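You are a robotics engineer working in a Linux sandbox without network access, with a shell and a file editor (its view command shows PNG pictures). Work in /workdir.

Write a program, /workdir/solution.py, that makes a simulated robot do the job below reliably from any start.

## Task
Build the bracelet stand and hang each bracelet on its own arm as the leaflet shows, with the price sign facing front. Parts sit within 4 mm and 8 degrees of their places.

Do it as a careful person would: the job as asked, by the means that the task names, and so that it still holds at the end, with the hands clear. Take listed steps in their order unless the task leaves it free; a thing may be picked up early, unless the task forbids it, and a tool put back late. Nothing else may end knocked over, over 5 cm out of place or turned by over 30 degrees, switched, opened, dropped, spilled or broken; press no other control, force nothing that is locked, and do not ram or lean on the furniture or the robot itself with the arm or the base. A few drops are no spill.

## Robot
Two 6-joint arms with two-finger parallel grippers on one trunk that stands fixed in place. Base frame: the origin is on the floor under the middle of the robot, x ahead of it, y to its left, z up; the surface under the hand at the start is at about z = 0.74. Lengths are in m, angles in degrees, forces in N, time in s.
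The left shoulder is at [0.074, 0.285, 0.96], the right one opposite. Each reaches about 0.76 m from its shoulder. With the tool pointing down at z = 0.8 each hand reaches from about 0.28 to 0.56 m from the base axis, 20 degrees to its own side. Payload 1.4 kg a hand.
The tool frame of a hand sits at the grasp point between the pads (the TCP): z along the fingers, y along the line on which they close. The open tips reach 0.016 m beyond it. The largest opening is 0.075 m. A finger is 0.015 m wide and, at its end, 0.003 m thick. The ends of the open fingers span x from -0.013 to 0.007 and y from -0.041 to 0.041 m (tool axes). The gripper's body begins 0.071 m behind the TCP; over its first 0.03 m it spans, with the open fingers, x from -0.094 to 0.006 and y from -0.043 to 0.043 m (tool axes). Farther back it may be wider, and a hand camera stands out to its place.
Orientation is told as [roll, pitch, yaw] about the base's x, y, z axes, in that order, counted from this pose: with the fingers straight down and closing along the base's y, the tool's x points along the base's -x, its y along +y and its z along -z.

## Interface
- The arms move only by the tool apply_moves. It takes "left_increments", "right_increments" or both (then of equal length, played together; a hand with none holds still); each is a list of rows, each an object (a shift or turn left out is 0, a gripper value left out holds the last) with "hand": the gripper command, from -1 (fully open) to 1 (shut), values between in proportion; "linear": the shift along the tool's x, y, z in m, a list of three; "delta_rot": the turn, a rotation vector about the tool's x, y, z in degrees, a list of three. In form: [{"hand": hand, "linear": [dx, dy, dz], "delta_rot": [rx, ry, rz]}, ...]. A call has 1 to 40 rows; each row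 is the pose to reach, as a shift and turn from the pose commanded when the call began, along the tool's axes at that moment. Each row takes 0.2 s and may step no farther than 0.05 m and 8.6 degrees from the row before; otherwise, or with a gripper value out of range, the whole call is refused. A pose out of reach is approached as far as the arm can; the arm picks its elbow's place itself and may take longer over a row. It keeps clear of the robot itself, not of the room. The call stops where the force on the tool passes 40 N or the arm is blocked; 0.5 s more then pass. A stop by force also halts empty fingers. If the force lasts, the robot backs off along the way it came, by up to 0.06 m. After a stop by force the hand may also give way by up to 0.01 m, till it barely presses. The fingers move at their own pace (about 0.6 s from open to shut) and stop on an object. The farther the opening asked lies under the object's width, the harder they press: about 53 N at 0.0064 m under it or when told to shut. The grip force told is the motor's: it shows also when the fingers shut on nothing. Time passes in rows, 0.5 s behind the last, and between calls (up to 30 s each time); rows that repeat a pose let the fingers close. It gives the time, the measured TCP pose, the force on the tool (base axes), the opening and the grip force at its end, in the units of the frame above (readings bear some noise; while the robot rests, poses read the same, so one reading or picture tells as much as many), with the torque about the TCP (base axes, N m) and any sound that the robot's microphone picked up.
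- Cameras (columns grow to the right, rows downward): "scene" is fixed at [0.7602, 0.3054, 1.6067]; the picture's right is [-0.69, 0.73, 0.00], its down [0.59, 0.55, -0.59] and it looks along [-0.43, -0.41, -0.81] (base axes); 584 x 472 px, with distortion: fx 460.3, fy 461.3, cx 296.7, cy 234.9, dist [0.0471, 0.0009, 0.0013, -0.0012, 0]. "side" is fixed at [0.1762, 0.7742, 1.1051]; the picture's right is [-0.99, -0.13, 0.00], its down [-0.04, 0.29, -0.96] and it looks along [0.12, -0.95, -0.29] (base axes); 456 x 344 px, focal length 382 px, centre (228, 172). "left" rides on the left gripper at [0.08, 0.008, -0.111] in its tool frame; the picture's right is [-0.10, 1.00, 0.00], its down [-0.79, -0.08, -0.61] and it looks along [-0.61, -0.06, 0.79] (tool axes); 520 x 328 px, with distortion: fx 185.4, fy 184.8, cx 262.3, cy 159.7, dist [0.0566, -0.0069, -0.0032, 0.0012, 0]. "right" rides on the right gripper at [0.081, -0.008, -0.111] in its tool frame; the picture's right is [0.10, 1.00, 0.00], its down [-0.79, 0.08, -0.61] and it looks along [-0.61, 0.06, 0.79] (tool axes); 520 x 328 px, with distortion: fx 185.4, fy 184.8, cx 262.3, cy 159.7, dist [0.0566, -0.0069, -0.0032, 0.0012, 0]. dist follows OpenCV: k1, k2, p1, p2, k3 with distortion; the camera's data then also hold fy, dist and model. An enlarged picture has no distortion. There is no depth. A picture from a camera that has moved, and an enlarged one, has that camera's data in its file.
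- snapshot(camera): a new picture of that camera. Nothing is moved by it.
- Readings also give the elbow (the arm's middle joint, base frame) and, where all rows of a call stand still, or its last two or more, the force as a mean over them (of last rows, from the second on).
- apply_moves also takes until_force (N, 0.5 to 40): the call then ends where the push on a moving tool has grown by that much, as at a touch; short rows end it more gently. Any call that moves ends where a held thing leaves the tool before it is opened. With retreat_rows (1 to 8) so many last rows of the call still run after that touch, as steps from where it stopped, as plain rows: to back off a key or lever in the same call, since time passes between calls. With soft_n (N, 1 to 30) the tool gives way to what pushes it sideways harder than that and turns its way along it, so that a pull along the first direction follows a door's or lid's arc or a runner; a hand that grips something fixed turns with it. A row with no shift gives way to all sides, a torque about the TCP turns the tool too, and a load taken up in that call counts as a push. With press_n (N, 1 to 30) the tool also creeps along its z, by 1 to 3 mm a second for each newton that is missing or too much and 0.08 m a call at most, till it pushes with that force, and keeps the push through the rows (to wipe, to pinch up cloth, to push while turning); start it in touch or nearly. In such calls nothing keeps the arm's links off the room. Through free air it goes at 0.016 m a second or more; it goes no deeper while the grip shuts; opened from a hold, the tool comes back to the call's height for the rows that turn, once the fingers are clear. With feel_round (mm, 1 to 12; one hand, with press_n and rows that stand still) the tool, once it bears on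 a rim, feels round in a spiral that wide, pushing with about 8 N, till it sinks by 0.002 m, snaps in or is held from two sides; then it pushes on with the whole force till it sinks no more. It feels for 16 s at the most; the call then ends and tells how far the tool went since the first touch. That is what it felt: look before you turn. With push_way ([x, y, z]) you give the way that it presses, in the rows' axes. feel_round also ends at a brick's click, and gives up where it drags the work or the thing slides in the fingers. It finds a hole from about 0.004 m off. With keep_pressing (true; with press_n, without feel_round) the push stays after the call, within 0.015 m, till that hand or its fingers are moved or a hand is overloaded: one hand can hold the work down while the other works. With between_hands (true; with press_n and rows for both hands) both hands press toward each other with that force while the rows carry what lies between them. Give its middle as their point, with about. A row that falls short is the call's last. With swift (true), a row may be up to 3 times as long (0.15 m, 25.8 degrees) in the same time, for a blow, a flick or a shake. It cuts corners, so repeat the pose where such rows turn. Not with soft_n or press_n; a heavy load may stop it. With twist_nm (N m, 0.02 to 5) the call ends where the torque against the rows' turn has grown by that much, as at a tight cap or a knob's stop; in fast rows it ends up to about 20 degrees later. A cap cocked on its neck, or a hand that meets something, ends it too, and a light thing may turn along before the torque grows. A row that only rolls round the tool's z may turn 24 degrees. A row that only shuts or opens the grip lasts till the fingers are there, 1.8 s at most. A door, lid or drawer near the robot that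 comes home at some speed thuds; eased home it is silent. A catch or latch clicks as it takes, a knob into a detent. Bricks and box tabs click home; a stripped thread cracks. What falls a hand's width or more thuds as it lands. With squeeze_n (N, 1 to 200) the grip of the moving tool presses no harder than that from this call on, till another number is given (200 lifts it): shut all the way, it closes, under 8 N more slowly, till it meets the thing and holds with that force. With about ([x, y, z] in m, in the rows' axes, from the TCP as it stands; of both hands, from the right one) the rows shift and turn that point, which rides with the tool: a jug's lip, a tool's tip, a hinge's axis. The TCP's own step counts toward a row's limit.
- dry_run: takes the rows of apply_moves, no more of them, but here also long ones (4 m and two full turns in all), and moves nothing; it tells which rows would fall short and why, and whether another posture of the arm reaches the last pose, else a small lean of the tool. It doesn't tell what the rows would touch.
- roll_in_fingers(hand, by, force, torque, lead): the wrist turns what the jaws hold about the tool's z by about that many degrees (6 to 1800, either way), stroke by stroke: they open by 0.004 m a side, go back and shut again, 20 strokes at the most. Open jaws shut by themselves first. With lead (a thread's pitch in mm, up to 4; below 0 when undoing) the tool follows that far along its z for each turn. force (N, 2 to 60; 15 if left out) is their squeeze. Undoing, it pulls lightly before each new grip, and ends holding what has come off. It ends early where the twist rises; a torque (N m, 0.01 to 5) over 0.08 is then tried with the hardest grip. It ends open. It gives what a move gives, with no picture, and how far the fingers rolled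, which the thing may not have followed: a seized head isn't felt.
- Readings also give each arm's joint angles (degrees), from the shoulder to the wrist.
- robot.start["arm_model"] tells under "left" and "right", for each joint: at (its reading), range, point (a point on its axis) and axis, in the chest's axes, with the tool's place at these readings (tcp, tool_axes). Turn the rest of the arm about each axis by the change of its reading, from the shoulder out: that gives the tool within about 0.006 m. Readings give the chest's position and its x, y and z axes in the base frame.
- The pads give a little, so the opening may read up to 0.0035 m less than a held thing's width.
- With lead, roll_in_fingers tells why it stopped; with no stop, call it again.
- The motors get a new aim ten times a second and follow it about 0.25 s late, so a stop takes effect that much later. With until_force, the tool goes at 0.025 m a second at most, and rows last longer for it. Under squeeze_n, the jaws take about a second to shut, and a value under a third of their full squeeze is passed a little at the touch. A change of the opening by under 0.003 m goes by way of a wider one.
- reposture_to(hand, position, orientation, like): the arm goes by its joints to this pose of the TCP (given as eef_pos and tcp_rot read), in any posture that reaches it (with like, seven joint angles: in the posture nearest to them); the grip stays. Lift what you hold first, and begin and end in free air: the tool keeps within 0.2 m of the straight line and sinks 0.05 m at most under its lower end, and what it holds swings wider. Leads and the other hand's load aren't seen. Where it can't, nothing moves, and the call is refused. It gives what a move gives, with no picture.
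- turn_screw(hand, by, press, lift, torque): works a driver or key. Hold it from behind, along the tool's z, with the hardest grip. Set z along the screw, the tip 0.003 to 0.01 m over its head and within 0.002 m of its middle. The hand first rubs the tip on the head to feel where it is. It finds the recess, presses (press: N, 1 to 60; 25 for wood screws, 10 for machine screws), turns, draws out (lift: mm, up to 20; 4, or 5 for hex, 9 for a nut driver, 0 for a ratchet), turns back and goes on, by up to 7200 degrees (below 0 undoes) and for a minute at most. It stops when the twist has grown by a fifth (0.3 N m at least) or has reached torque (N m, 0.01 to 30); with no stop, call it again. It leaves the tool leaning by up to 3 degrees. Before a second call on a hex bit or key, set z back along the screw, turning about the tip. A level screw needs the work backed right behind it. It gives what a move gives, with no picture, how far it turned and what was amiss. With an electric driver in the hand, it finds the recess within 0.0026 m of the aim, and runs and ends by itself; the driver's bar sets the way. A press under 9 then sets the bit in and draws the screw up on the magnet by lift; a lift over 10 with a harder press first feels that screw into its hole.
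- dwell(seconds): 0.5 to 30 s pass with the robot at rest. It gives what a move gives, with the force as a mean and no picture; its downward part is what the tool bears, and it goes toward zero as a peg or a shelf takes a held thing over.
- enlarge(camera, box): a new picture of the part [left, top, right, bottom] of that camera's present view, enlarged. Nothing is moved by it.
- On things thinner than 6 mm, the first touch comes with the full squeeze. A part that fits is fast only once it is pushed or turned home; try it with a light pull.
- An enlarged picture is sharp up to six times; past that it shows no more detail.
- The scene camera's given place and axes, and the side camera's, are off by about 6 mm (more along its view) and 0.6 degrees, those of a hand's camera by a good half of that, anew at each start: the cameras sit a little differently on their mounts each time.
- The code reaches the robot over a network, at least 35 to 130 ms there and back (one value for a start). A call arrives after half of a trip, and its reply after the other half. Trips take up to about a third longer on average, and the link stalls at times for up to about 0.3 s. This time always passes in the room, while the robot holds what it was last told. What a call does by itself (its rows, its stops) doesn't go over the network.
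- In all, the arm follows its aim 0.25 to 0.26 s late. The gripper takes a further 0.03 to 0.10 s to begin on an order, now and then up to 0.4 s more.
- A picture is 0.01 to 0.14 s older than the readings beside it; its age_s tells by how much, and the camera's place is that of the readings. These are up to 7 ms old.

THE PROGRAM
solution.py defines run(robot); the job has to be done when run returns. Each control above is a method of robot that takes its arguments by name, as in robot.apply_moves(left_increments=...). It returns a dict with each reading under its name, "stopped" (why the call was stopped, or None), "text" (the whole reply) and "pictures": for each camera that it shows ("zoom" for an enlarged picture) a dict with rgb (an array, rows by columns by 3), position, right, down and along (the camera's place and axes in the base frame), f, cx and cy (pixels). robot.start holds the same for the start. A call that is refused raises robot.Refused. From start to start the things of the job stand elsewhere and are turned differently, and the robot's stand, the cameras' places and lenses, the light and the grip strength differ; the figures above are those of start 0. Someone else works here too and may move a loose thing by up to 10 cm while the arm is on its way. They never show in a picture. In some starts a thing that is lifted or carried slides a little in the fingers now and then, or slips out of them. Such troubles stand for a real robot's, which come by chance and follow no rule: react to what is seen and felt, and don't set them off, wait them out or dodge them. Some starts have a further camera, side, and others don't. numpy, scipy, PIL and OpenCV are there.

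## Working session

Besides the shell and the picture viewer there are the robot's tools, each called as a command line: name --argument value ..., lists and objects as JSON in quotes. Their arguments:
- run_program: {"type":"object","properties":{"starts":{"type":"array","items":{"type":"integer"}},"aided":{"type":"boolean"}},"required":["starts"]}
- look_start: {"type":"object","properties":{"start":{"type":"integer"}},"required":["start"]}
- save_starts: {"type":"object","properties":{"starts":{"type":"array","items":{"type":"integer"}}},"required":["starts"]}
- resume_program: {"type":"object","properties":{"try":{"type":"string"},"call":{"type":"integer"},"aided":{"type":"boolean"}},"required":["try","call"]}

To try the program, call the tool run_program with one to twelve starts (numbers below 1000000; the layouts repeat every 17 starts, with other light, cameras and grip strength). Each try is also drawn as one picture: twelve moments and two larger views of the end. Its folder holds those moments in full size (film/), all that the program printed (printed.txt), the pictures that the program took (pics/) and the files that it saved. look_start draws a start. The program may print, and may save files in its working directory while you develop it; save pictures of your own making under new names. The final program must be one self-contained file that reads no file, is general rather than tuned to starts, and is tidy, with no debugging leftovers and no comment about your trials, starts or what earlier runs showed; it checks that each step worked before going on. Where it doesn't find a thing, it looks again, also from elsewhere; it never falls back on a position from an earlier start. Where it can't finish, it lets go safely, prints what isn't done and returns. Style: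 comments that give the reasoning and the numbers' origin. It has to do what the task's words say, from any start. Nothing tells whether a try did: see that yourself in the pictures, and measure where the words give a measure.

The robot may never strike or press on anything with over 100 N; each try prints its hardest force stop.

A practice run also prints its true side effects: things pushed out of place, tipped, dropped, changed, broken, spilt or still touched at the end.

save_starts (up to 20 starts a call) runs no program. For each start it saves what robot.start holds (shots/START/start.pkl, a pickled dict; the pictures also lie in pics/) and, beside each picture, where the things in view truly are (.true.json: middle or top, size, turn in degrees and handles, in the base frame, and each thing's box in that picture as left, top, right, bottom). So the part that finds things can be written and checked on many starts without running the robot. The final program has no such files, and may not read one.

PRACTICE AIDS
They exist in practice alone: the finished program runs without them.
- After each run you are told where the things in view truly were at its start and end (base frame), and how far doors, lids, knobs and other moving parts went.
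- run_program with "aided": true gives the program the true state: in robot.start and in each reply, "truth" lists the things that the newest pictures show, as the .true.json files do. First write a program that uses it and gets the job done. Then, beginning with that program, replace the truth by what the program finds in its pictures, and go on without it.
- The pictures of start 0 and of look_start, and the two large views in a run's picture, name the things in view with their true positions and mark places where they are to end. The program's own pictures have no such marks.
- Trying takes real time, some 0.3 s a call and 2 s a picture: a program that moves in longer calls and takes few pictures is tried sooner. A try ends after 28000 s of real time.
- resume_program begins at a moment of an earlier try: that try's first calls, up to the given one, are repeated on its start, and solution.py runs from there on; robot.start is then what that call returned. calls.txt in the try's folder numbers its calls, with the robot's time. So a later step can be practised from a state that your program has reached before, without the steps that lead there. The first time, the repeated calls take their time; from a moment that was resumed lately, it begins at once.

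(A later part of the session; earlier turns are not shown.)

```bash
cd /workdir; cat src/g_planning.py; cat dev/exp3.py
```

```text
# ------------------------------------------------------------------------------------ choosing grasps

# The open fingers keep this far from a part, and come and go along this much of the tool's axis.
PLAY, BACK = 0.007, 0.036
# A part waits this far over its joint; a shorter move would be spoilt by the joints' sticking.
HOVER = 0.012
# The costs below are rough risks on one scale, on which passing a part to the other hand counts this much.
PASSING = 2.5

Hold = namedtuple("Hold", "cost hand grasp width poses")


class Site:
    """Where a part is taken or left: the poses that it may have, and the shifts that lead it away."""

    def __init__(self, poses, way, costs=0.0):
        self.poses, self.way = np.reshape(poses, (-1, 4, 4)), np.array(way, float)
        self.costs = costs * np.ones(len(self.poses))

    def stops(self, H):
        """Hand poses that the site calls for, each with the gap between the pads and the part."""
        return ([(H @ at(z=-back), PLAY) for back in (0, BACK / 2, BACK)]
                + [(at(*shift) @ H, 0) for shift in self.way])

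    def postures(self, hand, grasps, slack):
        """Cost for each grasp and each of the poses, from the nearness of the joints' ends."""
        H, slack = (self.poses[None] @ grasps[:, None]).reshape(-1, 4, 4), min(slack, 1.0)
        index = np.flatnonzero(headroom(inverse(hand.side, H)) > -slack)
        least = np.min([headroom(inverse(hand.side, T)) for T, _ in self.stops(H[index])], 0)
        costs = np.full(len(H), np.inf)
        costs[index] = np.where(least > -slack, 2.5 * np.exp(-least / 7), np.inf)
        return costs.reshape(len(grasps), -1) + self.costs

    def crowding(self, hand, grasps, widths, costs, obstacles, slack):
        """Adds to such costs, for each grasp's best poses, what the nearness of obstacles is worth."""
        most = min(max(12, 1500 // len(costs)), costs.shape[1])
        costs = np.where(costs <= np.sort(costs, 1)[:, most - 1:most], costs, np.inf)
        g, p = np.nonzero(np.isfinite(costs))
        room = np.full(len(g), 0.03)
        for T, play in self.stops(self.poses[p] @ grasps[g]):
            i = np.flatnonzero(room > -0.001 * slack)
            if len(i):
                points = arm_balls(hand.side, inverse(hand.side, T[i]), widths[g[i]] + 2 * play)
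                room[i] = np.minimum(room[i], arm_room(points, obstacles))
        costs[g, p] += np.where(room > -0.001 * slack, 5 * np.exp(-np.maximum(room, -0.004) / 0.004), np.inf)
        return costs


def bar_through(part):
    """The bar that runs through a bracelet; None if there is none."""
    return next((bar for bar in part.world.bodies if bar.kind == "bar" and part.kind in BRACELETS and not bar.lost
                 and (abs((inv(bar.pose) @ part.pose)[:3, 3]) < [0.085, 0.02, 0.025]).all()), None)


def origin(part):
    """The site at which a part is taken. A bracelet that hangs is only raised off its bar."""
    return Site(part.pose, [(0, 0, 0.005)] if bar_through(part) else [(0, 0, 0.015), (0, 0, 0.032)])


class Joint:
    """A plug-in joint. The part sinks by depth to its seat on the parent; tip is its spot that enters first."""

    def __init__(self, parent, seat, depth, lead_in, tip=EYE):
        self.parent, self.seat, self.depth, self.lead_in, self.tip = parent, seat, depth, lead_in, tip

    def pose(self, height=0.0):
        return self.parent.pose @ at(z=height) @ self.seat

    @property
    def mouth(self):
        return self.pose(self.depth) @ self.tip

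    def guesses(self):
        """Poses that a part may have been left in here, each with its covariance and parent."""
        return [(self.seat, spread([0.0003, 0.0003, 0.001], 0.7), self.parent)]

    def take(self, part):
        part.put(*self.guesses()[0])
        part.give = spread([0.0005, 0.0005, 0.005], 1.5)

    def holds(self, part):
        return part.parent is self.parent and (part.bears or gap(part.local @ self.tip, self.seat @ self.tip)[0] < 0.003)

    def site(self, part):
        return Site(self.pose() @ part.shape.turns, [(0, 0, self.depth / 2), (0, 0, self.depth + HOVER)])


class Peg:
    """A bracelet's place on an arm of a bar. Unless exact, any place on that arm will do."""
    # The ring's inside, and how far its middle hangs under the bar's axis.
    INSIDE = Beads.CIRCLE - Beads.BEAD
    DROOP = INSIDE - 0.0155

    def __init__(self, parent, x, exact):
        self.parent, self.seat, self.exact = parent, at(x, 0, -self.DROOP) @ rz(90), exact

    def guesses(self):
        return [(at(x) @ self.seat @ rz(yaw), spread([0.001, 0.004, 0.001], [3, 6, 7]), self.parent)
                for x in (0, -0.012, 0.012, -0.024, 0.024) for yaw in (0, -18, 18)]

    def take(self, part):
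        part.put(*self.guesses()[0])

    def holds(self, part):
        # The task allows 4 mm and 8 degrees; the rest is left to the error of sight.
        off, askew = abs(part.local[0, 3] - self.seat[0, 3]), np.degrees(np.arccos(min(abs(part.local[0, 1]), 1)))
        return part.parent is self.parent and (off < 0.0033 and askew < 7 if self.exact else off < 0.03)

    def site(self, part):
        """The ring is let go just over the bar. A lean, for the hand's sake, swings out by itself; a twist stays."""
        bar, x = self.parent.pose, self.seat[0, 3]
        yaw, lean = (a.ravel() for a in np.meshgrid([-12, -4, 0, 4, 12], [-24, -12, 0, 12, 24]))
        poses = at(z=0.003) @ bar @ self.seat @ at(z=self.INSIDE) @ rz(yaw) @ rx(lean) @ at(z=-self.INSIDE)
        # It comes from 22 mm past the bar's end, with the bar in its middle.
        outs = [0] if bar_through(part) else np.linspace(0, 0.108 - abs(x), 3)
        way = [np.sign(x) * out * bar[:3, 0] + [0, 0, 0.008 * (len(outs) > 1)] for out in outs]
        others, balls = scenery(part, self.parent), part.shape.balls
        room = np.min([clearance(apply(at(*s) @ poses, balls[:, :3]), balls[:, 3], others) for s in way], 0)
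        costs = (yaw / 5) ** 2 + (lean / 20) ** 2 + 3 * np.exp(-room / 0.003)
        keep = np.argsort(costs)[:17]
        return Site(chain(poses[keep], part.shape.turns), way, np.repeat(costs[keep], len(part.shape.turns)))


def scenery(part, *without):
    """The obstacles that stay while a part is handled."""
    return [(SHAPES["trunk"], EYE)] + [b.obstacle for b in part.world.bodies if b not in (part, *without)]


def best_holds(hand, sites, grasps, widths, costs, obstacles, slack=0.0):
    """Grasps that serve at all the sites, best first. With slack the hand may graze things by so many mm."""
    tables = []
    for site in sites:
        tables.append(np.vstack([site.postures(hand, grasps[i:i + 100], slack) for i in range(0, len(grasps), 100)]))
        keep = np.isfinite(tables[-1]).any(1)
        grasps, widths, costs, tables = grasps[keep], widths[keep], costs[keep], [t[keep] for t in tables]
        if not keep.any():
            return []
    least = costs + sum(t.min(1) for t in tables)
    order, found = np.argsort(least), []
    for first in range(0, len(order), 100):
        i, rated = order[first:first + 100], []
        if len(found) > 30 and min(f.cost for f in found) < least[i[0]] + 0.3:
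            break
        for site, table in zip(sites, tables):
            if len(i):
                rated.append(site.crowding(hand, grasps[i], widths[i], table[i], obstacles, slack))
                keep = np.isfinite(rated[-1]).any(1)
                i, rated = i[keep], [r[keep] for r in rated]
        found += [Hold(costs[k] + sum(r[n].min() for r in rated), hand, grasps[k], widths[k],
                       [site.poses[r[n].argmin()] for site, r in zip(sites, rated)]) for n, k in enumerate(i)]
    return sorted(found, key=lambda f: f.cost)


def hand_balls(hold):
    """The balls of a hand that holds a part or backs away from it, in the part's frame."""
    fingers = [apply(at(y=s * (hold.width / 2 + play)), FINGER_BALLS[:, :3] * [1, s, 1])
               for play in (0, PLAY) for s in (1, -1)]
    return apply(hold.grasp, np.vstack([np.array(ARM_BALLS[6])[:, :3]] + fingers))


def sharing(first, second):
    """For each pair from two lists of holds, the cost of having both hands on the part."""
    radii = np.r_[RADII[HAND], RADII[FINGERS]]
    theirs = np.vstack([hand_balls(hold) for hold in second])
    gaps = np.array([((cdist(theirs, hand_balls(hold)) - radii).min(1).reshape(len(second), -1) - radii).min(1)
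                     for hold in first])
    return np.where(gaps > 0.004, PASSING + 5 * np.exp(-abs(gaps) / 0.005), np.inf)


def meeting(giver, taker, part, obstacles):
    """A pose of the part in free air at which one hold can follow the other; None if there is none."""
    one, two = giver.hand.side, taker.hand.side
    poses = forward(one, uniform(LOW + 8, HIGH - 8, (20000, 6))) @ inv(giver.grasp)
    poses = poses[(abs(poses[:, :3, 3] - [0.4, 0, 1.02]) < [0.2, 0.25, 0.16]).all(1)]
    poses = (at(*RANDOM.normal(0, 0.04, (3, 12, 1))) @ poses).reshape(-1, 4, 4)
    q = np.array([inverse(side, poses @ hold.grasp @ at(z=-back))
                  for back in (0, BACK + 0.02) for side, hold in ((one, giver), (two, taker))])
    spare = headroom(q).min(0)
    for i in np.argsort(-spare)[:40]:
        a, b = arm_balls(one, q[0, i], giver.width), arm_balls(two, q[1, i], taker.width)
        apart = cdist(a, b) - RADII - RADII[:, None]
        apart[HAND, HAND] = 1
        load = apply(poses[i], part.shape.balls[:, :3])
        if (spare[i] > 4 and apart.min() > 0.025 and arm_room(np.array([a, b]), obstacles).min() > 0.028
                and clearance(load[None], part.shape.balls[:, 3], obstacles)[0] > 0.028):
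            return poses[i]
    return None


def plan(part, goal, slack=0):
    """The holds that bring a part to its goal, from the first (or present) one on.

    The last has the part's final pose; one that takes the part from the other hand has their meeting pose first.
    A part at the very end of the reach calls for more samples and for slack: a finger may brush the table.
    """
    hands, obstacles = part.world.arms, scenery(part)
    there, (grasps, widths, costs) = goal.site(part), part.shape.grasps(4000 * (1 + 2 * slack))
    if part.kind in POSTS or part.kind in ("cone", "sign"):
        # The hand's own camera sees the joint only in this band before the fingers.
        costs = costs + 0.8 * (abs(inv(grasps)[:, 0, 3] - 0.042) > 0.033)

    def some(hand, site):
        """Holds of all sorts that serve at one site."""
        found = best_holds(hand, [site], grasps[::3], widths[::3], 0 * costs[::3], obstacles, slack)[:60]
        own = {g.tobytes(): c for g, c in zip(grasps, costs)}
        found = [hold._replace(cost=hold.cost + own[hold.grasp.tobytes()]) for hold in found]
        return found + best_holds(hand, [site], grasps[1::3], widths[1::3], costs[1::3], obstacles, slack)[:40]

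    if part.parent in hands:
        here, now = None, Hold(0, part.parent, inv(part.local), part.parent.opening, [])
        direct = best_holds(now.hand, [there], now.grasp[None], np.array([now.width]), np.zeros(1), obstacles, slack + 1.5)
    else:
        here = origin(part)
        direct = sum((best_holds(hand, [here, there], grasps, widths, costs, obstacles, slack)[:1] for hand in hands), [])
    best = min(direct, key=lambda hold: hold.cost, default=None)
    bound = np.inf if best is None else best.cost - (0 if here else 3)
    chains, givers = [], hands if bound > PASSING + 1 and not bar_through(part) else []
    firsts = {hand: some(hand, here) if here else [now] * (hand is now.hand) for hand in givers}
    lasts = {hand: some(hand, there) for hand in givers}
    for hand in (hand for hand in givers if firsts[hand]):
        start, direct_ends, own_ends = firsts[hand], lasts[hand.other], lasts[hand]
        before = np.array([hold.cost for hold in start])[:, None]
        if direct_ends:
            total = before + sharing(start, direct_ends) + [hold.cost for hold in direct_ends]
            chains += [(total[i, j], [start[i], direct_ends[j]]) for j, i in enumerate(total.argmin(0))]
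        if own_ends:
            # The other hand holds the part for a moment, so that this one can take it anew.
            middles = [Hold(costs[k], hand.other, grasps[k], widths[k], []) for k in choice(len(grasps), 80)]
            into, onward = before + sharing(start, middles), sharing(middles, own_ends) + [h.cost for h in own_ends]
            chains += [(into[:, m].min() + hold.cost + onward[m].min(),
                        [start[into[:, m].argmin()], hold, own_ends[onward[m].argmin()]]) for m, hold in enumerate(middles)]
    for cost, holds in sorted(chains, key=lambda c: c[0])[:25]:
        if cost < bound:
            poses = [meeting(a, b, part, obstacles) for a, b in zip(holds, holds[1:])]
            if all(pose is not None for pose in poses):
                return holds[:1] + [hold._replace(poses=[pose] + hold.poses) for hold, pose in zip(holds[1:], poses)]
    if best is None and slack == 4:
        raise Missing(part, "has no grasp that brings it to its place")
    return [best] if best else plan(part, goal, slack + 2)
_deliver=Job.deliver
def deliver(self,part,goal):
    checkpoint(self); c=DEV['calls']; _deliver(self,part,goal)
    print('DONE',part.kind,DEV['calls']-c,to_twist(inv(goal.seat)@part.local)*MM); DEV['sum'].append(f"{part.kind.split()[0]}:{DEV['calls']-c}")
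Job.deliver=deliver
_recover=Job.recover
def recover(self,trouble,failures):
    DEV['sum'].append(f"[c{DEV['calls']} p{DEV['pics']} {trouble}]"); print('RECOVER',DEV['calls'],trouble); checkpoint(self,str(trouble),getattr(trouble,'body',None),failures); _recover(self,trouble,failures)
Job.recover=recover
_call2=World.call
def call2(self,control,**a):
    if DEV['calls']>DEV.get('cap',1200) or time.time()-DEV['t0']>3600: raise RuntimeError('cap')
    return _call2(self,control,**a)
World.call=call2
def verdict(robot):
    r=robot.snapshot(camera='scene')
    if 'truth' not in r: return ''
    T=r['truth']; T=T['things'] if isinstance(T,dict) else T; json.dump(T,open('truth.json','w'))
    b=next(t for t in T if t['name']=='stand base'); B=at(*b['centre'][:2],TABLE)@rz(b['yaw']); out=[]; n=0
    Z={'short post':(.793,.836),'medium post':(.820,.891),'tall post':(.848,.946)}
    want=[(k,0,POSTS[k][1],Z[k][0],90) for k in POSTS]+[(' bar',0,POSTS[k][1],Z[k][1],180) for k in POSTS]+[('cone',*CONE_HOLE,.790,1),('sign',*SIGN_SLOT,.781,360)]
    want+=[(c+' stone',x,POSTS[k][1],Z[k][1]-.012,180) for c,(k,x) in BRACELETS.items()]
    for k,x,y,z,per in want:
        c=[(apply(inv(B),[t['centre']])[0]-[x,y,z-TABLE],t) for t in T if k in t['name']]
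        if not c: out.append(k+' unseen'); continue
        e,t=min(c,key=lambda c:norm(c[0])); a=(t['yaw']-b['yaw']+per/2)%per-per/2
        if 'stone' in k: out.append('%s %.0f/%.0f'%(k[:3],norm(e)*1e3,a)+'!'*int(norm(e)>.004 or abs(a)>8))
        elif norm(e)>.003 or abs(a)>5: out.append(f'BAD {k} {e*1e3} {a:.0f}')
    return 'truth: '+' '.join(out)
_run=run
def run(robot):
    DEV['robot']=robot; sys.stdout=Tee(); DEV['sum']=[]; DEV['t0']=time.time()
    try: _run(robot)
    except Exception as e:
        import traceback; say('cap' if str(e)=='cap' else traceback.format_exc()[-700:])
    try: say(verdict(robot))
    except Exception as e: say('no verdict',repr(e))
    say(' '.join(DEV['sum']),'| calls',DEV['calls'],'cpu %.0f'%time.process_time(),'real %.0f'%(time.time()-DEV['t0']))
```

```bash
cd /workdir; for s in 36 40; do echo == $s; awk '/^pick.*sign/{f=1} /^DONE sign/{f=0} f' runs/033_start$s/log.txt | grep -v "nudge\|slide c\|dry_run\|doubt" | sed 's/; base True[^+]*//; s/sign True/T/' | cut -c1-110; done
```

```text
== 36
pick c326 t697 cpu32 right cost 0.5 at [11.9 -0.  46.5] sign
  p105 c329 right f191 T 0.96/0.93/55 moved 5.0/0.7 +1/1
  p106 c331 right f343 T 0.93/0.78/94 moved 0.4/0.8 +1/1
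  p107 c333 right f315 T 0.97/0.59/94 moved 0.8/0.1 +1/1
  p108 c337 right f290 T 0.98/0.91/83 moved 0.9/1.3 +1/1
plug c337 t726 cpu33 right cost 0.3 at [12.9 -0.5 46.9] sign
  p109 c340 right f292 T 0.99/0.97/83 moved 0.6/0.3 +4/4
  p110 c341 right f191 base True 0.98/0.95/133 moved 0.1/0.0; T 0.89/0.79/54 moved 0.2/0.0 +3/3
  p111 c344 right f424 T 0.96/0.90/119 moved 0.3/0.2+3/3
go_and_see c344 t741 cpu33 left sign base
  p112 c346 left f191  +5/5
  p113 c347 left f555 T 1.00/1.00/122 moved 0.9/0.2+3/3
go_and_see c347 t748 cpu33 left sign base
   offset [-4.7  2.3 27.7]
  p114 c364 right f416 T 0.94/0.83/119 moved 0.2/0.1; base False 0.00/0.00/0 moved 0.1/0.0 +0/3
  p115 c365 right f287 T 0.98/0.95/83 moved 0.5/0.3 +0/4
  p116 c366 right f191 base True 0.99/0.98/167 moved 1.5/0.2 +4/4
  p117 c367 right f416 T 0.94/0.88/120 moved 0.4/0.2; base False 0.00/0.00/0 moved 0.0/0.0 +0/3
  p118 c368 left f559 T 0.99/0.96/120 moved 5.3/0.6+3/3
  p119 c369 right f419 T 0.89/0.56/125 moved 2.4/0.4+2/3
go_and_see c369 t767 cpu35 left sign base
  p120 c371 left f191  +5/5
  p121 c372 left f511 T 0.97/0.89/89 moved 0.4/0.1+3/3
go_and_see c372 t772 cpu35 left sign base
   offset [-2.8  3.7 19.9]
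   lowered [ 0.1 -0.9  9.2]
   wiggled [ 0.1 -1.6  9.2]
   wiggled [-0.5 -1.4  9.5]
   wiggled [-0.4 -0.2  9.4]
   wiggled [-0.4 -0.3  9.4]
   wiggled [-0.5 -0.1  9.3]
   wiggled [-0.7  0.1  9.2]
   wiggled [-0.5  0.4  9.2]
  p122 c397 right f286 T 0.93/0.90/83 moved 2.0/0.6 +2/4
  p123 c398 right f427 T 0.99/0.97/123 moved 1.4/0.3+3/3
  p124 c399 left f507 T 0.97/0.90/88 moved 0.9/0.1+3/3
go_and_see c399 t816 cpu36 left sign base
  p125 c401 left f191  +3/5
  p126 c402 left f532 T 0.99/0.97/101 moved 0.4/0.1+3/3
   offset [-2.7 -1.8 21.9]
  p127 c411 right f414 T 0.97/0.93/118 moved 0.2/0.1+3/3
go_and_see c411 t833 cpu36 left sign base
  p128 c416 left f191  +1/5
  p129 c417 left f594 sign False 0.00/0.00/0 moved 1.0/0.1; base False 0.00/0.00/0 moved 1.0/0.1 +1/3
   offset [-7.2  3.  23.6]
   lowered [-0.3  0.2  9. ]
   wiggled [-0.4 -0.1  8.2]
   wiggled [ 0.2 -0.7  5.6]
   pushed 0 [-0.8 -0.4 -0.3]
  p130 c426 right f408 T 0.97/0.91/73 moved 0.1/0.0+3/3
  p131 c427 left f606 sign False 0.00/0.00/0 moved 0.3/0.1; base False 0.00/0.00/0 moved 0.3/0.1 +1/3
   offset [-0.4  0.2 -0.7]
  p132 c431 right f338 T 0.96/0.94/97 moved 1.4/0.8 +4/4
== 40
pick c433 t1044 cpu54 right cost 3.3 at [20.4 -0.6 39.7] sign
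  p139 c436 right f191 T 0.90/0.86/49 moved 2.1/0.2 +1/1
  p140 c438 right f327 T 0.89/0.76/93 moved 0.9/0.3 +0/1
  p141 c440 right f302 T 0.86/0.57/93 moved 0.5/0.1 +1/1
  p142 c444 right f284 T 0.93/0.74/89 moved 1.9/0.6 +0/1
plug c444 t1076 cpu54 right cost 2.6 at [18.8 -0.3 40. ] sign
  p143 c447 right f281 T 0.90/0.81/87 moved 0.4/0.6 +3/3
  p144 c448 right f191 base True 0.92/0.83/157 moved 0.0/0.0; T 0.88/0.61/58 moved 0.0/0.1 +1/3
  p145 c451 right f370 T 0.89/0.74/114 moved 1.0/0.6+1/3
  p146 c452 scene f3033 T 0.98/0.97/114 moved 1.5/0.9+3/3
   offset [-6.1  4.  25.4]
  p147 c459 right f363 T 0.89/0.82/113 moved 0.2/0.1+3/3
   offset [-5.9  3.3 22.5]
   lowered [ 0.3 -0.2  9. ]
   wiggled [-0.2 -0.2  9.3]
   wiggled [-0.3  0.   9.9]
   wiggled [-0.2 -0.1  9.9]
   wiggled [0.3 0.  9.9]
   wiggled [0.6 0.6 9.6]
   wiggled [0.7 0.7 9.7]
   wiggled [0.9 1.6 9.8]
  p148 c478 right f281 T 0.85/0.73/88 moved 0.8/0.4 +1/4
  p149 c479 right f390 T 0.83/0.77/123 moved 0.7/0.2+3/3
  p150 c480 scene f3033 T 0.95/0.87/107 moved 1.3/0.2+3/3
   offset [ 2.2  2.2 21.1]
  p151 c491 right f366 T 0.89/0.74/114 moved 0.1/0.0+3/3
   offset [-7.1  3.  23.3]
   lowered [-0.   0.9  9.3]
   wiggled [-0.1  1.4  9.3]
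   wiggled [-0.6  1.5  9.7]
   wiggled [-0.1  1.4  9.4]
   wiggled [-0.6  0.5  9.7]
   wiggled [ 0.9 -0.1  9.3]
   wiggled [0.6 0.1 9.4]
   wiggled [-0.5  0.8  9.5]
  p152 c512 right f283 T 0.85/0.75/88 moved 0.7/0.7 +4/4
  p153 c513 right f382 T 0.92/0.83/118 moved 0.2/0.3+3/3
  p154 c514 scene f3033 T 0.95/0.94/110 moved 1.0/0.3+3/3
   offset [-0.4  0.5 22.7]
  p155 c539 right f364 T 0.91/0.86/113 moved 0.1/0.1+3/3
   offset [-5.8  3.1 22.2]
   lowered [ 1.3 -0.3  7.4]
   wiggled [ 0.6 -0.1  7.1]
   wiggled [0.7 0.2 6.4]
   pushed 0 [ 0.5 -0.5 -0.4]
  p156 c552 right f382 T 0.81/0.76/68 moved 0.3/0.0+3/3
   offset [ 0.5  0.2 -0.4]
  p157 c556 right f325 T 0.95/0.91/91 moved 0.4/0.6 +4/4
```

```bash
cd /workdir; cat dev/t50.py; export OMP_NUM_THREADS=1; python dev/t50.py 033 2>&1 | tail -70; for s in 36 39 40 42 43 48 49 50 52 62; do head -1 runs/033_start$s/printed.txt; done
```

```text
import json,glob,sys,re,numpy as np
for d in sorted(glob.glob(f'/workdir/runs/{sys.argv[1]}*')):
    try: T=json.load(open(d+'/truth.json'))
    except: continue
    b=next(t for t in T if t['name']=='stand base'); a=np.radians(b['yaw']); ex=np.array([np.cos(a),np.sin(a),0]); ey=np.array([-ex[1],ex[0],0])
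    bars=[t for t in T if ' bar' in t['name']]; log=open(d+'/log.txt').read(); out=[]
    for c in 'pink blue black green orange red'.split():
        t=next((t for t in T if t['name'].startswith(c)),None); m=re.findall(r'DONE %s \d+ \[(.*?)\]'%c,log)
        if not t or not m: continue
        B=min(bars,key=lambda u:abs(u['centre'][2]-t['centre'][2]-.012)); e=np.array(t['centre'])-B['centre']; v=np.array(m[-1].split(),float); s=np.sign(e@ex)
        out.append('%s %.1f(%.1f) y%.1f z%.1f a%.0f(%.0f)'%(c[:3],abs(e@ex)*1e3-52,-s*v[1],e@ey*1e3,e[2]*1e3,(t['yaw']-b['yaw']+90)%180-90,v[5]))
    print(d[-2:],' | '.join(out))
36 pin -1.0(0.9) y-1.0 z-12.0 a0(-1) | blu 2.0(1.5) y1.0 z-12.0 a1(1) | bla 2.0(2.3) y-1.0 z-12.0 a0(2) | gre 1.0(1.5) y0.0 z-12.0 a1(-4) | ora -1.0(0.0) y-0.0 z-12.0 a0(-1) | red 0.0(0.4) y0.0 z-12.0 a0(1)
39 pin 0.5(1.7) y0.6 z-12.0 a0(0) | blu 0.3(1.1) y0.4 z-12.0 a0(0) | bla -1.6(0.7) y-0.1 z-12.0 a0(-0) | gre 0.3(0.6) y0.4 z-12.0 a1(-0) | ora -0.6(0.1) y-0.3 z-12.0 a0(1) | red -1.6(-0.3) y0.1 z-12.0 a0(3)
40 pin 0.0(0.3) y0.1 z-12.0 a0(-2) | blu 1.0(0.9) y-0.1 z-12.0 a1(1) | bla -1.0(0.0) y-0.9 z-12.0 a-1(-0) | gre 1.0(0.9) y0.9 z-12.0 a-1(-5) | ora -1.0(1.4) y0.1 z-12.0 a0(-1) | red -1.0(-1.0) y0.9 z-12.0 a-1(1)
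42 pin 0.0(1.2) y-0.8 z-12.0 a-1(0) | blu 0.0(0.1) y-0.2 z-12.0 a0(1) | bla 0.0(1.1) y0.2 z-12.0 a0(0) | gre 2.0(1.1) y0.9 z-12.0 a1(-3) | ora 0.0(1.2) y-0.8 z-12.0 a0(-2) | red -1.0(-0.7) y-0.2 z-12.0 a1(1)
43 pin 2.1(3.3) y0.7 z-12.0 a-1(-2) | blu 1.0(1.5) y0.1 z-12.0 a1(2) | bla -1.2(0.7) y-0.7 z-12.0 a0(1) | gre 2.9(2.5) y0.5 z-12.0 a0(-1) | ora -0.0(0.5) y0.1 z-12.0 a0(-0) | red 1.0(1.4) y0.1 z-12.0 a1(1)
48 pin 0.0(1.2) y-0.1 z-12.0 a0(-1) | blu 1.0(0.8) y0.1 z-12.0 a1(1) | bla -0.0(1.0) y0.9 z-12.0 a0(-0) | gre 2.0(2.5) y0.1 z-12.0 a1(0) | ora -1.0(1.4) y-0.1 z-12.0 a0(-2) | red 0.0(1.1) y0.1 z-12.0 a0(1)
49 pin -1.0(1.1) y-0.7 z-12.0 a5(3) | blu -0.9(0.9) y-0.3 z-12.0 a0(1) | bla 1.1(0.9) y0.2 z-12.0 a0(4) | gre 1.1(1.9) y-0.2 z-12.0 a1(0) | ora 1.0(1.4) y-0.8 z-12.0 a-2(-1) | red 1.0(0.8) y0.8 z-12.0 a-2(0)
50 pin 2.1(2.1) y0.8 z-12.0 a0(3) | blu 2.1(2.4) y-0.8 z-12.0 a1(0) | bla -0.8(0.9) y-0.4 z-12.0 a0(1) | gre 3.1(3.2) y-0.8 z-12.0 a1(0) | ora 0.2(0.0) y-0.4 z-12.0 a1(3) | red 1.1(-2.7) y-0.7 z-12.0 a1(-6)
52 pin -0.9(0.9) y-0.3 z-12.0 a0(-2) | blu 1.1(1.2) y0.2 z-12.0 a0(1) | bla 0.1(1.2) y-0.3 z-12.0 a3(-1) | gre 0.1(0.8) y1.3 z-12.0 a-1(0) | ora -0.9(-0.8) y-1.3 z-12.0 a7(8) | red 2.2(-1.2) y2.2 z-12.0 a-3(-1)
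62 pin -0.5(-0.5) y0.2 z-12.0 a0(-3) | blu -0.4(-0.8) y0.8 z-12.0 a0(1) | bla 0.5(0.8) y0.3 z-12.0 a-7(-4) | gre 1.6(0.3) y0.5 z-12.0 a1(-0) | ora 1.6(1.7) y-0.5 z-12.0 a0(-1) | red -0.5(0.8) y-0.2 z-12.0 a0(0)
truth: pin 0/0 blu 2/1 bla 2/0 gre 2/1 ora 1/0 red 1/0
truth: pin 1/0 blu 1/0 bla 2/0 gre 2/1 ora 2/0 red 2/0
truth: pin 1/0 blu 2/1 bla 1/-1 gre 2/-1 ora 2/0 red 1/-1
truth: pin 1/-1 blu 1/0 bla 0/0 gre 2/1 ora 1/0 red 1/1
truth: pin 2/-1 blu 2/1 bla 2/0 gre 4/0 ora 1/0 red 2/1
truth: pin 2/0 blu 1/1 bla 2/0 gre 2/1 ora 1/0 red 1/0
truth: pin 2/5 blu 1/0 bla 1/0 gre 2/1 ora 2/-2 red 2/-2
truth: BAD sign [ 4.6 -1.1 10. ] 0 pin 2/0 blu 2/1 bla 1/0 gre 3/1 ora 1/1 red 1/1
truth: pin 1/0 blu 2/0 bla 1/3 gre 2/-1 ora 2/7 red 4/-3!
truth: pin 1/0 blu 2/0 bla 2/-7 gre 3/1 ora 1/0 red 1/0
```

```bash
cd /workdir; cat src/e_moving.py
```

```text
# --------------------------------------------------------------------------------------------- moving

class Balls:
    """Part of an arm as an obstacle for the other."""

    def __init__(self, centres, radii):
        self.centres, self.radii, self.middle = centres, radii, centres.mean(0)
        self.radius = (norm(centres - self.middle, axis=1) + radii).max()

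    def distance(self, points):
        return (cdist(points, self.centres) - self.radii).min(1)

    def hides(self, points, eye, grow):
        return behind_balls(points, eye, self.centres, self.radii + grow)


class Friction:
    """The band of leads (aim minus reading, degrees) in which an arm's joints stand still.

    Its middle and half width follow the gravity moment on each joint; the factors were fitted to some
    hundred small moves. A Kalman filter learns this arm's departures from them (12 numbers), the load's
    weight, and the twist by which the robot's commanded pose differs from the one on record here.
    """
    MASSES = {1: (0.9, [0, 0, 0.2]), 2: (0.8, [0.18, 0, 0.05]), 6: (1.0, [-0.044, 0, -0.11])}
    SAG = np.array([0, 0.33, 0.41, 0.2, 0, 0])
    HALF, PER_MOMENT = np.array([0.57, 0.26, 0.55, 0.8, 0.76, 0.8]), np.array([0, 1.72, 1.12, 3, 3, 0])
    # N m for each degree of lead.
    STIFFNESS = np.array([1.4, 1.4, 1.4, 0.17, 0.17, 0.17])

    def __init__(self, arm):
        self.arm, self.trim, self.P = arm, np.zeros(19), np.diag([0.08] * 6 + [0.12] * 6 + [0.0] * 7) ** 2

    def load(self, weight):
        self.trim[12], self.P[12], self.P[:, 12] = weight, 0, 0
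        self.P[12, 12] = (0.3 * weight) ** 2

    def lead(self, q, way):
        """The lead under which the joints move this way (0 for rest), and how it depends on the trim."""
        frames, J, held = links(self.arm.side, q), jacobian(self.arm.side, q), self.arm.held

        def moments(T, point):
            return J.T @ np.r_[UP, np.cross(apply(T, [point])[0], UP)]

        gravity = sum(mass * moments(frames[k], point) * (np.arange(6) <= k) for k, (mass, point) in self.MASSES.items())
        load = moments(frames[6] @ held.local, held.shape.middle) if held else np.zeros(6)
        H = np.c_[np.eye(6), np.diag(way), load / self.STIFFNESS, -57.3 * np.linalg.pinv(J, 0.002)]
        return self.SAG * gravity + way * (self.HALF + self.PER_MOMENT * abs(gravity)) + H @ self.trim, H

    def learn(self, q, way, lead, travel):
        """Takes in the leads that a free move ended with."""
        self.P[:12, :12] += np.eye(12) * (0.015 ** 2 + min(0.002 * norm(travel), 0.06) ** 2)
        expected, H = self.lead(q, way)
        # Each command is carried out with some 0.5 mm and 0.13 degrees of noise.
        spill = np.linalg.pinv(adjoint(inv(forward(self.arm.side, q))) @ jacobian(self.arm.side, q), 0.005) * 57.3
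        used = way != 0
        H, miss = H[used], (lead - expected)[used]
        S = H @ self.P @ H.T + (spill @ spread(0.0005, 0.13) @ spill.T + 0.07 ** 2 * np.eye(6))[used][:, used]
        if used.any() and miss @ np.linalg.solve(S, miss) < 30:
            gain = np.linalg.solve(S, H @ self.P).T
            self.trim, self.P = self.trim + gain @ miss, self.P - gain @ H @ self.P
            self.arm.command, self.trim[13:] = from_twist(self.trim[13:]) @ self.arm.command, 0


class Hand(Arm):
    """An arm under command. All poses and joint angles given to it are true ones, not readings."""
    # How far the hand moves for each degree of a joint, roughly.
    LEVER = np.radians([0.5, 0.5, 0.45, 0.27, 0.2, 0.12])

    def __init__(self, world, name, reading):
        super().__init__(world, name, reading)
        self.command, self.friction, self.width = self.read_pose(reading), Friction(self), 0

    @property
    def other(self):
        return next(arm for arm in self.world.arms if arm is not self)

    def load(self, part):
        self.held = part
        self.friction.load(part.shape.weight if part else 0)

    def grips(self):
        """Empty fingers shut to nothing; the thinnest part, the sign, keeps them over 1 mm apart."""
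        return self.opening > 0.0007

    def play(self, poses, grip=None, rehearse=False):
        """Commands these poses, a row each, with more rows where a step is over the robot's limits."""
        steps = [self.command]
        for pose in poses:
            last, twist = steps[-1], to_twist(inv(steps[-1]) @ pose)
            n = int(max(norm(twist[:3]) / 0.048, np.degrees(norm(twist[3:])) / 8.3)) + 1
            steps += [last @ from_twist(twist * i / n) for i in range(1, n + 1)]
        for first in range(1, len(steps), 40):
            twists = [to_twist(inv(self.command) @ pose) for pose in steps[first:first + 40]]
            rows = [{"linear": t[:3].tolist(), "delta_rot": np.degrees(t[3:]).tolist()} for t in twists]
            if grip is not None:
                rows[0]["hand"] = float(np.clip(1 - 2 * grip / FULL_OPEN, -1, 1))
            arguments = {self.name + "_increments": rows}
            if rehearse and "short by" in self.world.call("dry_run", **arguments)["text"]:
                raise Trouble(f"the {self.name} arm would meet the robot's body")
            reply = self.world.call("apply_moves", **arguments)
            self.command = self.command @ from_twist(twists[-1])
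            fault = reply["stopped"] or next((key for key in reply if "out of reach" in key), None)
            if fault:
                self.resume()
                raise Trouble(f"{self.name} arm: {fault}")

    def resume(self):
        """After a stop the command is known no more; it is near where the arm has come to rest."""
        self.command = forward(self.side, self.q + self.friction.lead(self.q, np.zeros(6))[0])
        J = jacobian(self.side, self.q) * np.radians(1)
        self.friction.P[13:, 13:] += J @ J.T

    def grip(self, opening):
        self.play([self.command] * 2, opening)

    def drive(self, path, push=None, grip=None):
        """Takes the joints through path, a row each, with their friction and backlash made up for.

        A move into touch has push: for each row the wrench (base axes, about the origin) to be exerted.
        """
        path = np.vstack([self.angles, path])
        # Each row aims ahead the way that its joint will go next. A joint with nowhere to go is let be.
        ways = np.zeros(path.shape)
        for k in range(len(path)):
            ahead = np.vstack([path[k + 1:] - path[k], np.zeros(6)])
            moves = abs(ahead) > 0.04
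            ways[k] = np.where(moves.any(0), np.sign(ahead[moves.argmax(0), range(6)]), ways[k - 1] * (k > 0))
        readings = path - self.bias - self.wander + np.where(ways, self.BACKLASH * ways, self.slack)
        aims = readings + [self.friction.lead(q, way)[0] for q, way in zip(readings, ways)]
        if push is not None:
            aims[1:] += [jacobian(self.side, q).T @ w / Friction.STIFFNESS for q, w in zip(path[1:], push)]
        start = self.q
        # The joints get time to take up the slack and to arrive; then the lead is taken off, lest they creep.
        rest = readings[-1] + self.friction.lead(readings[-1], np.zeros(6))[0]
        easing = np.linspace(aims[-1], rest, 2 if push is None else 2 + int(norm(push[-1][:3]) / 4))
        # Near its own body the robot is asked first, since a move that it cuts short loses the command.
        near = arm_room(arm_balls(self.side, aims, self.opening), [(SHAPES["trunk"], EYE)], 0).min() < 0.02
        self.play(forward(self.side, np.vstack([aims[0], aims, aims[-1], easing])), grip, near or headroom(aims).min() < 0)
        moved = (ways[-1] != 0) & ((ways[-1] * (self.q - start) > 0.1) | (np.ptp(readings, axis=0) > 1))
        self.slack = np.where(moved, self.BACKLASH * ways[-1], self.slack)
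        self.pose = forward(self.side, self.angles)
        if push is None:
            self.friction.learn(self.q, ways[-1], aims[-1] - self.q, self.q - start)

    def reach(self, poses):
        q = inverse(self.side, poses)
        if (headroom(q) < -2).any():
            raise Trouble(f"{self.name} arm: pose out of reach")
        return q

    def slide(self, *poses, step=0.004, press=None, point=UP):
        """Moves straight from pose to pose. In touch, a point of the load presses down with so many N."""
        path = self.reach(np.vstack([line(a, b, step) for a, b in zip((self.pose,) + poses, poses)]))
        if press is None:
            return self.drive(path)
        # The force builds up by 2 N a row.
        path = np.vstack([path] + [path[-1]] * int(press / 2))
        self.drive(path, np.outer(np.minimum(2 + 2 * np.arange(len(path)), press), np.r_[-UP, np.cross(UP, point)]))

    def withdraw(self, pose):
        """Slides toward a pose for as far as the joints allow."""
        poses = line(self.pose, pose, 0.003)
        poses = poses[np.minimum.accumulate(headroom(inverse(self.side, poses))) > -1.9]
        if len(poses):
            self.slide(poses[-1])

    def dip(self, q, tip):
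        """The joint steps that lower a point of the tool's frame by a metre with the shoulder alone."""
        frames = links(self.side, q)
        return np.array([0, np.degrees(1 / apply(inv(frames[0] @ at(0.02)) @ frames[6], [tip])[0, 0]), 0, 0, 0, 0])

    def poised(self, goal, tip, height, askew):
        """The posture from which the shoulder alone, lowering tip by height, puts it where a goal pose has it.

        Wrist joints that are right within askew degrees are left as they stand.
        """
        q = self.reach(goal)
        q[3:] = np.where(abs(q - self.angles) > askew, q, self.angles)[3:]
        for _ in range(2):
            J, point = jacobian(self.side, q)[:, :3], apply(forward(self.side, q), [tip])[0]
            q[:3] += np.degrees(np.linalg.solve(J[:3] + np.cross(J[3:].T, point).T, apply(goal, [tip])[0] - point))
        return q - height * self.dip(q, tip)

    def line_up(self, posture, askew):
        """Nudges the joints to the angles that posture() gives; tells how many degrees the farthest went.

        A move of all joints ends 1 to 2 mm off, but a joint that is let be stays put. So each is nudged
        only while it reads wrong; 0.06 degrees of yaw or elbow are some 0.4 mm. A nudge has about that
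        much noise itself, so the demand is eased as they go on.
        """
        start, extra = self.q, np.zeros(6)
        for count in range(12):
            step, before = posture() - self.angles, self.q
            off = abs(step) > np.array([0.06, 0.45, 0.06, askew, askew, askew]) * (1 + count / 10)
            if not off.any():
                break
            self.drive([self.angles + off * (step + np.sign(step) * extra)])
            extra = np.where(off & (abs(self.q - before) < 0.02), extra + 0.04, 0)
            print("    nudge", (step * off * 100).round(), ((self.q - before) * 100).round())
        return abs(self.q - start).max()

    def lower(self, tip, by):
        path = self.angles + np.linspace(0, by, 2 + int(abs(by) / 0.002))[1:, None] * self.dip(self.angles, tip)
        self.drive(path, 0 * path)

    def obstacles(self, *without):
        """Everything that this arm must not touch. The other arm's links are given 15 mm more."""
        centres = self.other.balls()
        groups = (slice(0, 5), slice(5, PALM.start), PALM, FINGERS)
        return ([(SHAPES["trunk"], EYE)]
                + [b.obstacle for b in self.world.bodies if b not in without and b is not self.held]
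                + [(Balls(centres[g], RADII[g] + more), EYE) for g, more in zip(groups, (0.015, 0.015, 0.006, 0))])

    def room(self, q, obstacles, opening=None, loaded=True):
        """The least gap that the arm and its load keep in each of these postures."""
        points, radii = arm_balls(self.side, q, self.opening if opening is None else opening), RADII
        room = arm_room(points, obstacles)
        if loaded and self.held:
            balls = self.held.shape.balls
            load = apply(forward(self.side, q) @ self.held.local, balls[:, :3])
            own = norm(load[:, :, None] - points[:, None, :PALM.start - 4], axis=3) - radii[:PALM.start - 4]
            room = np.minimum(np.minimum(room, clearance(load, balls[:, 3], obstacles)), own.min((1, 2)) - 0.015)
        return room

    def between(self, a, b, step=0.008):
        return np.linspace(a, b, int(norm((b - a) * self.LEVER) / step) + 2)

    def route(self, goal, obstacles, opening, margin):
        """Corners of a way to the goal that keeps a margin, or near its ends what these allow; else None."""
        ends = np.array([self.angles, goal])
        hands, spare = forward(self.side, ends), self.room(ends, obstacles, opening) - 0.001

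        def free(a, b):
            q = self.between(a, b)
            distance, angle = gap(forward(self.side, q)[:, None], hands)
            need = np.minimum(spare + 12 * margin * (distance + angle / 600), margin).min(1)
            return all((self.room(q[k], obstacles, opening) >= need[k]).all() for k in (slice(0, None, 5), slice(None)))

        def onward(branch):
            pose = forward(self.side, branch[-1])
            size = choice([0.03, 0.08, 0.16])
            shift = size * (RANDOM.normal(0, 0.45, 3) + [0, 0, uniform()] - uniform() * pose[:3, 2])
            q = inverse(self.side, at(*shift) @ pose)
            return q + uniform() ** 2 * 3 * size * (ends.mean(0) - q + RANDOM.normal(0, 25, 6))

        if free(*ends):
            return list(ends)
        # Two trees grow from the ends, mostly upward and backward, till a straight way joins them.
        trees = [[[ends[0]]], [[ends[1]]]]
        for i in range(500):
            mine, theirs = trees[i % 2], trees[1 - i % 2]
            branch = mine[RANDOM.integers(len(mine))]
            q = onward(branch)
            if headroom(q) > 0 and free(branch[-1], q):
                mine.append(branch + [q])
                nearest = min(theirs, key=lambda b: norm((b[-1] - q) * self.LEVER) * uniform(1, 2))
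                if free(q, nearest[-1]):
                    corners = (mine[-1] + nearest[::-1])[::1 - 2 * (i % 2)]
                    way = [0]
                    while way[-1] < len(corners) - 1:
                        way.append(next(k for k in range(len(corners) - 1, way[-1], -1)
                                        if k == way[-1] + 1 or free(corners[way[-1]], corners[k])))
                    return [corners[k] for k in way]
        return None

    def travel(self, pose, grip=None, without=(), short=0.0):
        """Goes to a pose, or to so far short of it, round all obstacles: the nearer they are, the more slowly."""
        goal, obstacles = self.reach(pose), self.obstacles(*without)
        opening = self.opening if grip is None else grip
        corners = self.route(goal, obstacles, opening, 0.022) or self.route(goal, obstacles, opening, 0.008)
        if corners is None:
            raise Trouble(f"{self.name} arm: no free way")
        q = np.vstack([self.between(a, b, 0.003)[1:] for a, b in zip(corners, corners[1:])])
        q = q[:1 + np.flatnonzero(np.r_[True, gap(forward(self.side, q[1:]), pose)[0] >= short])[-1]]
        steps = norm(np.diff(np.vstack([corners[0], q]), axis=0) * self.LEVER, axis=1)
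        gone = np.cumsum(steps)
        pace = np.clip(1.5 * self.room(q, obstacles, opening) - 0.005, 0.005, 0.025 if self.held else 0.04)
        pace = np.minimum(pace, 0.004 + 0.5 * np.minimum(gone, gone[-1] - gone))
        pace = (pace + 0.4 * abs(gone[:, None] - gone)).min(1)
        rows = np.cumsum(steps / pace)
        marks = np.linspace(0, rows[-1], int(rows[-1]) + 2)[1:]
        self.drive(np.array([np.interp(marks, rows, column) for column in q.T]).T, grip=grip)

    def park(self):
        pose = tool(0.2, 0.5 * self.side, 1.05, 50 * self.side, 15)
        if gap(self.pose, pose)[0] > 0.04:
            self.travel(pose)
```

```bash
cd /workdir; for x in "52 orange" "62 black" "49 pink" "36 black"; do set -- $x; echo == $x; grep -n "pick.*$2\|hang.*$2\|DONE $2\|TRUTH.*$2\|seek $2" runs/033_start$1/log.txt | cut -c1-120; awk -v c=$2 '$0~"^hang.*"c{f=1} $0~"^DONE "c{f=0} f' runs/033_start$1/log.txt | grep "twist\|threaded\|placed" | tr '\n' ' '; echo; done; grep TRUTH runs/033_start*/log.txt | grep -v "stand base" | cut -c10-100 | head -60
```

```text
== 52 orange
16:   seek orange 0.87 [359.5 323.2 785.9] False
463:pick c433 t985 cpu47 right cost 0.9 at [ -2.9 -21.1  34.6] orange
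480:hang c457 t1056 cpu55 left cost 4.7 at [-16.7  12.5  36.6] orange
499:DONE orange 42 [-0.2 -1.7 -0.2  1.6  8.  -5.8]
601:pick c574 t1370 cpu102 left cost 19.7 at [21.8  3.8 32.9] orange
607:  TRUTH 582 orange stone bracelet [-2. -3.  1.  2.]
610:  TRUTH 583 orange stone bracelet [-3.  4. -2. -1.]
614:hang c585 t1390 cpu103 left cost 2.2 at [36.4  4.6 37.5] orange
622:  TRUTH 590 orange stone bracelet [ 0.  7. -1.  2.]
626:DONE orange 18 [ 0.1  0.3 -0.6 -0.9  1.3 -6.5]
641:   seek orange 0.97 [512.3  89.8 823. ] True
646:pick c634 t1563 cpu122 left cost 24.2 at [-9.7  4.3 40.7] orange
656:hang c645 t1595 cpu123 left cost 15.3 at [-12.8   3.   44.4] orange
664:  TRUTH 650 orange stone bracelet [-1.  7. -2. -2.]
669:DONE orange 18 [-1.   0.8 -0.   0.7 -7.   7.6]
684:   seek orange 0.97 [513.6  88.8 823.4] True
   twist -4 lean 0    threaded [-2.  -1.8  8.3]    placed [1.9 0.3 0.2]    placed [-0.3  0.6 -0.3]    twist -0 lean 24    threaded [ 2.1 -5.2 -3.6]    placed [ 0.7 -3.7  0.7]    twist -0 lean 24    threaded [ 4.  -2.3 -3. ]    placed [ 0.3 -1.4 -0.9] 
== 62 black
13:   seek black 0.87 [ 361.6 -298.6  785.9] False
558:pick c514 t1177 cpu84 right cost 4.9 at [ 6.7  0.  41.3] black
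566:hang c524 t1209 cpu85 right cost 3.9 at [ 8.1 -0.6 42. ] black
583:DONE black 25 [ 0.5 -3.4 -0.4  0.1 10.1 -1.1]
585:pick c539 t1240 cpu88 right cost 8.0 at [ 18.  -20.1  27.3] black
595:hang c552 t1266 cpu89 right cost 2.5 at [ 19.8 -20.8  26. ] black
606:DONE black 20 [ 0.1 -3.4 -0.5  0.2 -7.  -3.3]
608:pick c559 t1276 cpu91 right cost 7.1 at [ 18.4 -21.2  25.6] black
616:hang c569 t1290 cpu92 right cost 3.1 at [ 18.9 -21.4  24.3] black
627:DONE black 17 [ 0.2 -0.8 -0.3  2.4 -0.6 -4.3]
680:   seek black 0.96 [452.2 -42.7 878.6] True
   twist -0 lean -0    threaded [ 0.4 -0.4  9.8]    placed [ 0.7  0.1 -0.8]    twist -4 lean -0    threaded [-0.7 -1.3 -4.2]    placed [-0.5  0.2 -0.5]    twist -4 lean -12    threaded [ 0.2 -0.1 -1.2]    placed [-0.3  0.2 -0.3] 
== 49 pink
12:   seek pink 0.89 [263.4 176.1 786.4] False
412:pick c378 t830 cpu47 left cost 0.7 at [-7.4  0.  41.6] pink
420:hang c390 t860 cpu47 left cost 0.8 at [-8.5 -0.2 39.5] pink
441:DONE pink 33 [-0.1 -3.7  1.5 -1.   2.7 -2.1]
443:pick c411 t915 cpu50 right cost 0.9 at [-14.4   0.   39.4] pink
453:hang c426 t963 cpu51 right cost 0.3 at [-14.   -0.4  41.1] pink
464:DONE pink 22 [ 0.2 -1.1 -1.3 -1.3  0.7  3.2]
488:  TRUTH 455 pink stone bracelet [-1.  3.  1.  0.]
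621:   seek pink 0.93 [431.2 -17.3 934.5] True
   twist -0 lean 0    threaded [-0.3  1.4  8.1]    placed [-0.2 -0.5  1.4]    twist -0 lean 0    threaded [1.3 0.  2.1]    placed [-0.2 -1.3  0.3] 
== 36 black
14:   seek black 0.87 [ 220.7 -263.2  785.9] False
521:pick c494 t999 cpu46 right cost 2.0 at [-15.2  -0.   39. ] black
529:hang c505 t1024 cpu46 right cost 1.5 at [-15.7   0.6  40. ] black
550:DONE black 28 [ 0.1 -4.2 -1.   0.4  7.9  0.1]
552:pick c522 t1049 cpu49 right cost 1.6 at [-16.4   0.   38.4] black
563:hang c535 t1070 cpu50 right cost 0.7 at [-15.1   0.2  39.7] black
576:DONE black 22 [ 0.3 -3.8 -1.3  0.1  8.4 -0.1]
578:pick c544 t1078 cpu52 right cost 1.7 at [-17.3   0.   37.9] black
587:hang c555 t1094 cpu53 right cost 0.6 at [-16.9   0.1  39.1] black
598:DONE black 18 [-1.  -2.3 -0.6 -3.7  5.5  2. ]
630:  TRUTH 594 black stone bracelet [0. 4. 1. 1.]
718:   seek black 0.96 [353.6 -80.1 879.7] True
   twist 0 lean 0    threaded [-1.4  0.2  9.6]    placed [ 1.   0.3 -0.8]    placed [-0.  -0.2 -0.3]    twist 0 lean -0    threaded [-0.2  0.   0.6]    placed [ 1.  -0.5 -0.4]    twist 0 lean -0    threaded [-0.7 -0.4  0.6]    placed [ 0.5 -0.2 -0.5] 
start36/log.txt:  TRUTH 491 pink stone bracelet [0. 3. 1. 0.]
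start36/log.txt:  TRUTH 594 black stone bracelet [0. 4. 1. 1.]
start39/log.txt:  TRUTH 424 pink stone bracelet [0. 3. 1. 0.]
start40/log.txt:  TRUTH 767 orange stone bracelet [0. 3. 1. 1.]
start43/log.txt:  TRUTH 469 pink stone bracelet [ 0.  3.  1. -1.]
start43/log.txt:  TRUTH 516 orange stone bracelet [-4.  2.  0. -6.]
start43/log.txt:  TRUTH 516 green stone bracelet [ 0.  0.  1. -5.]
start48/log.txt:  TRUTH 44 tall post [-1. -1.  0.  3.]
start48/log.txt:  TRUTH 300 bracelet price sign [-3.  0.  0.  0.]
start48/log.txt:  TRUTH 343 parts block [-9. -1.  0.  0.]
start48/log.txt:  TRUTH 528 orange stone bracelet [0. 3. 2. 0.]
start49/log.txt:  TRUTH 455 pink stone bracelet [-1.  3.  1.  0.]
start49/log.txt:  TRUTH 516 black stone bracelet [0. 3. 1. 0.]
start50/log.txt:  TRUTH 455 black stone bracelet [0. 3. 1. 0.]
start52/log.txt:  TRUTH 537 pink stone bracelet [ 0. -3.  1.  0.]
start52/log.txt:  TRUTH 582 orange stone bracelet [-2. -3.  1.  2.]
start52/log.txt:  TRUTH 583 red stone bracelet [1. 3. 5. 2.]
start52/log.txt:  TRUTH 583 orange stone bracelet [-3.  4. -2. -1.]
start52/log.txt:  TRUTH 584 red stone bracelet [ 0. -3. -5. -2.]
start52/log.txt:  TRUTH 590 orange stone bracelet [ 0.  7. -1.  2.]
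start52/log.txt:  TRUTH 642 red stone bracelet [-1.  3.  4.  0.]
start52/log.txt:  TRUTH 644 red stone bracelet [ 0. -4. -4. -1.]
start52/log.txt:  TRUTH 650 orange stone bracelet [-1.  7. -2. -2.]
start52/log.txt:  TRUTH 650 black stone bracelet [-1.  0.  1.  4.]
```

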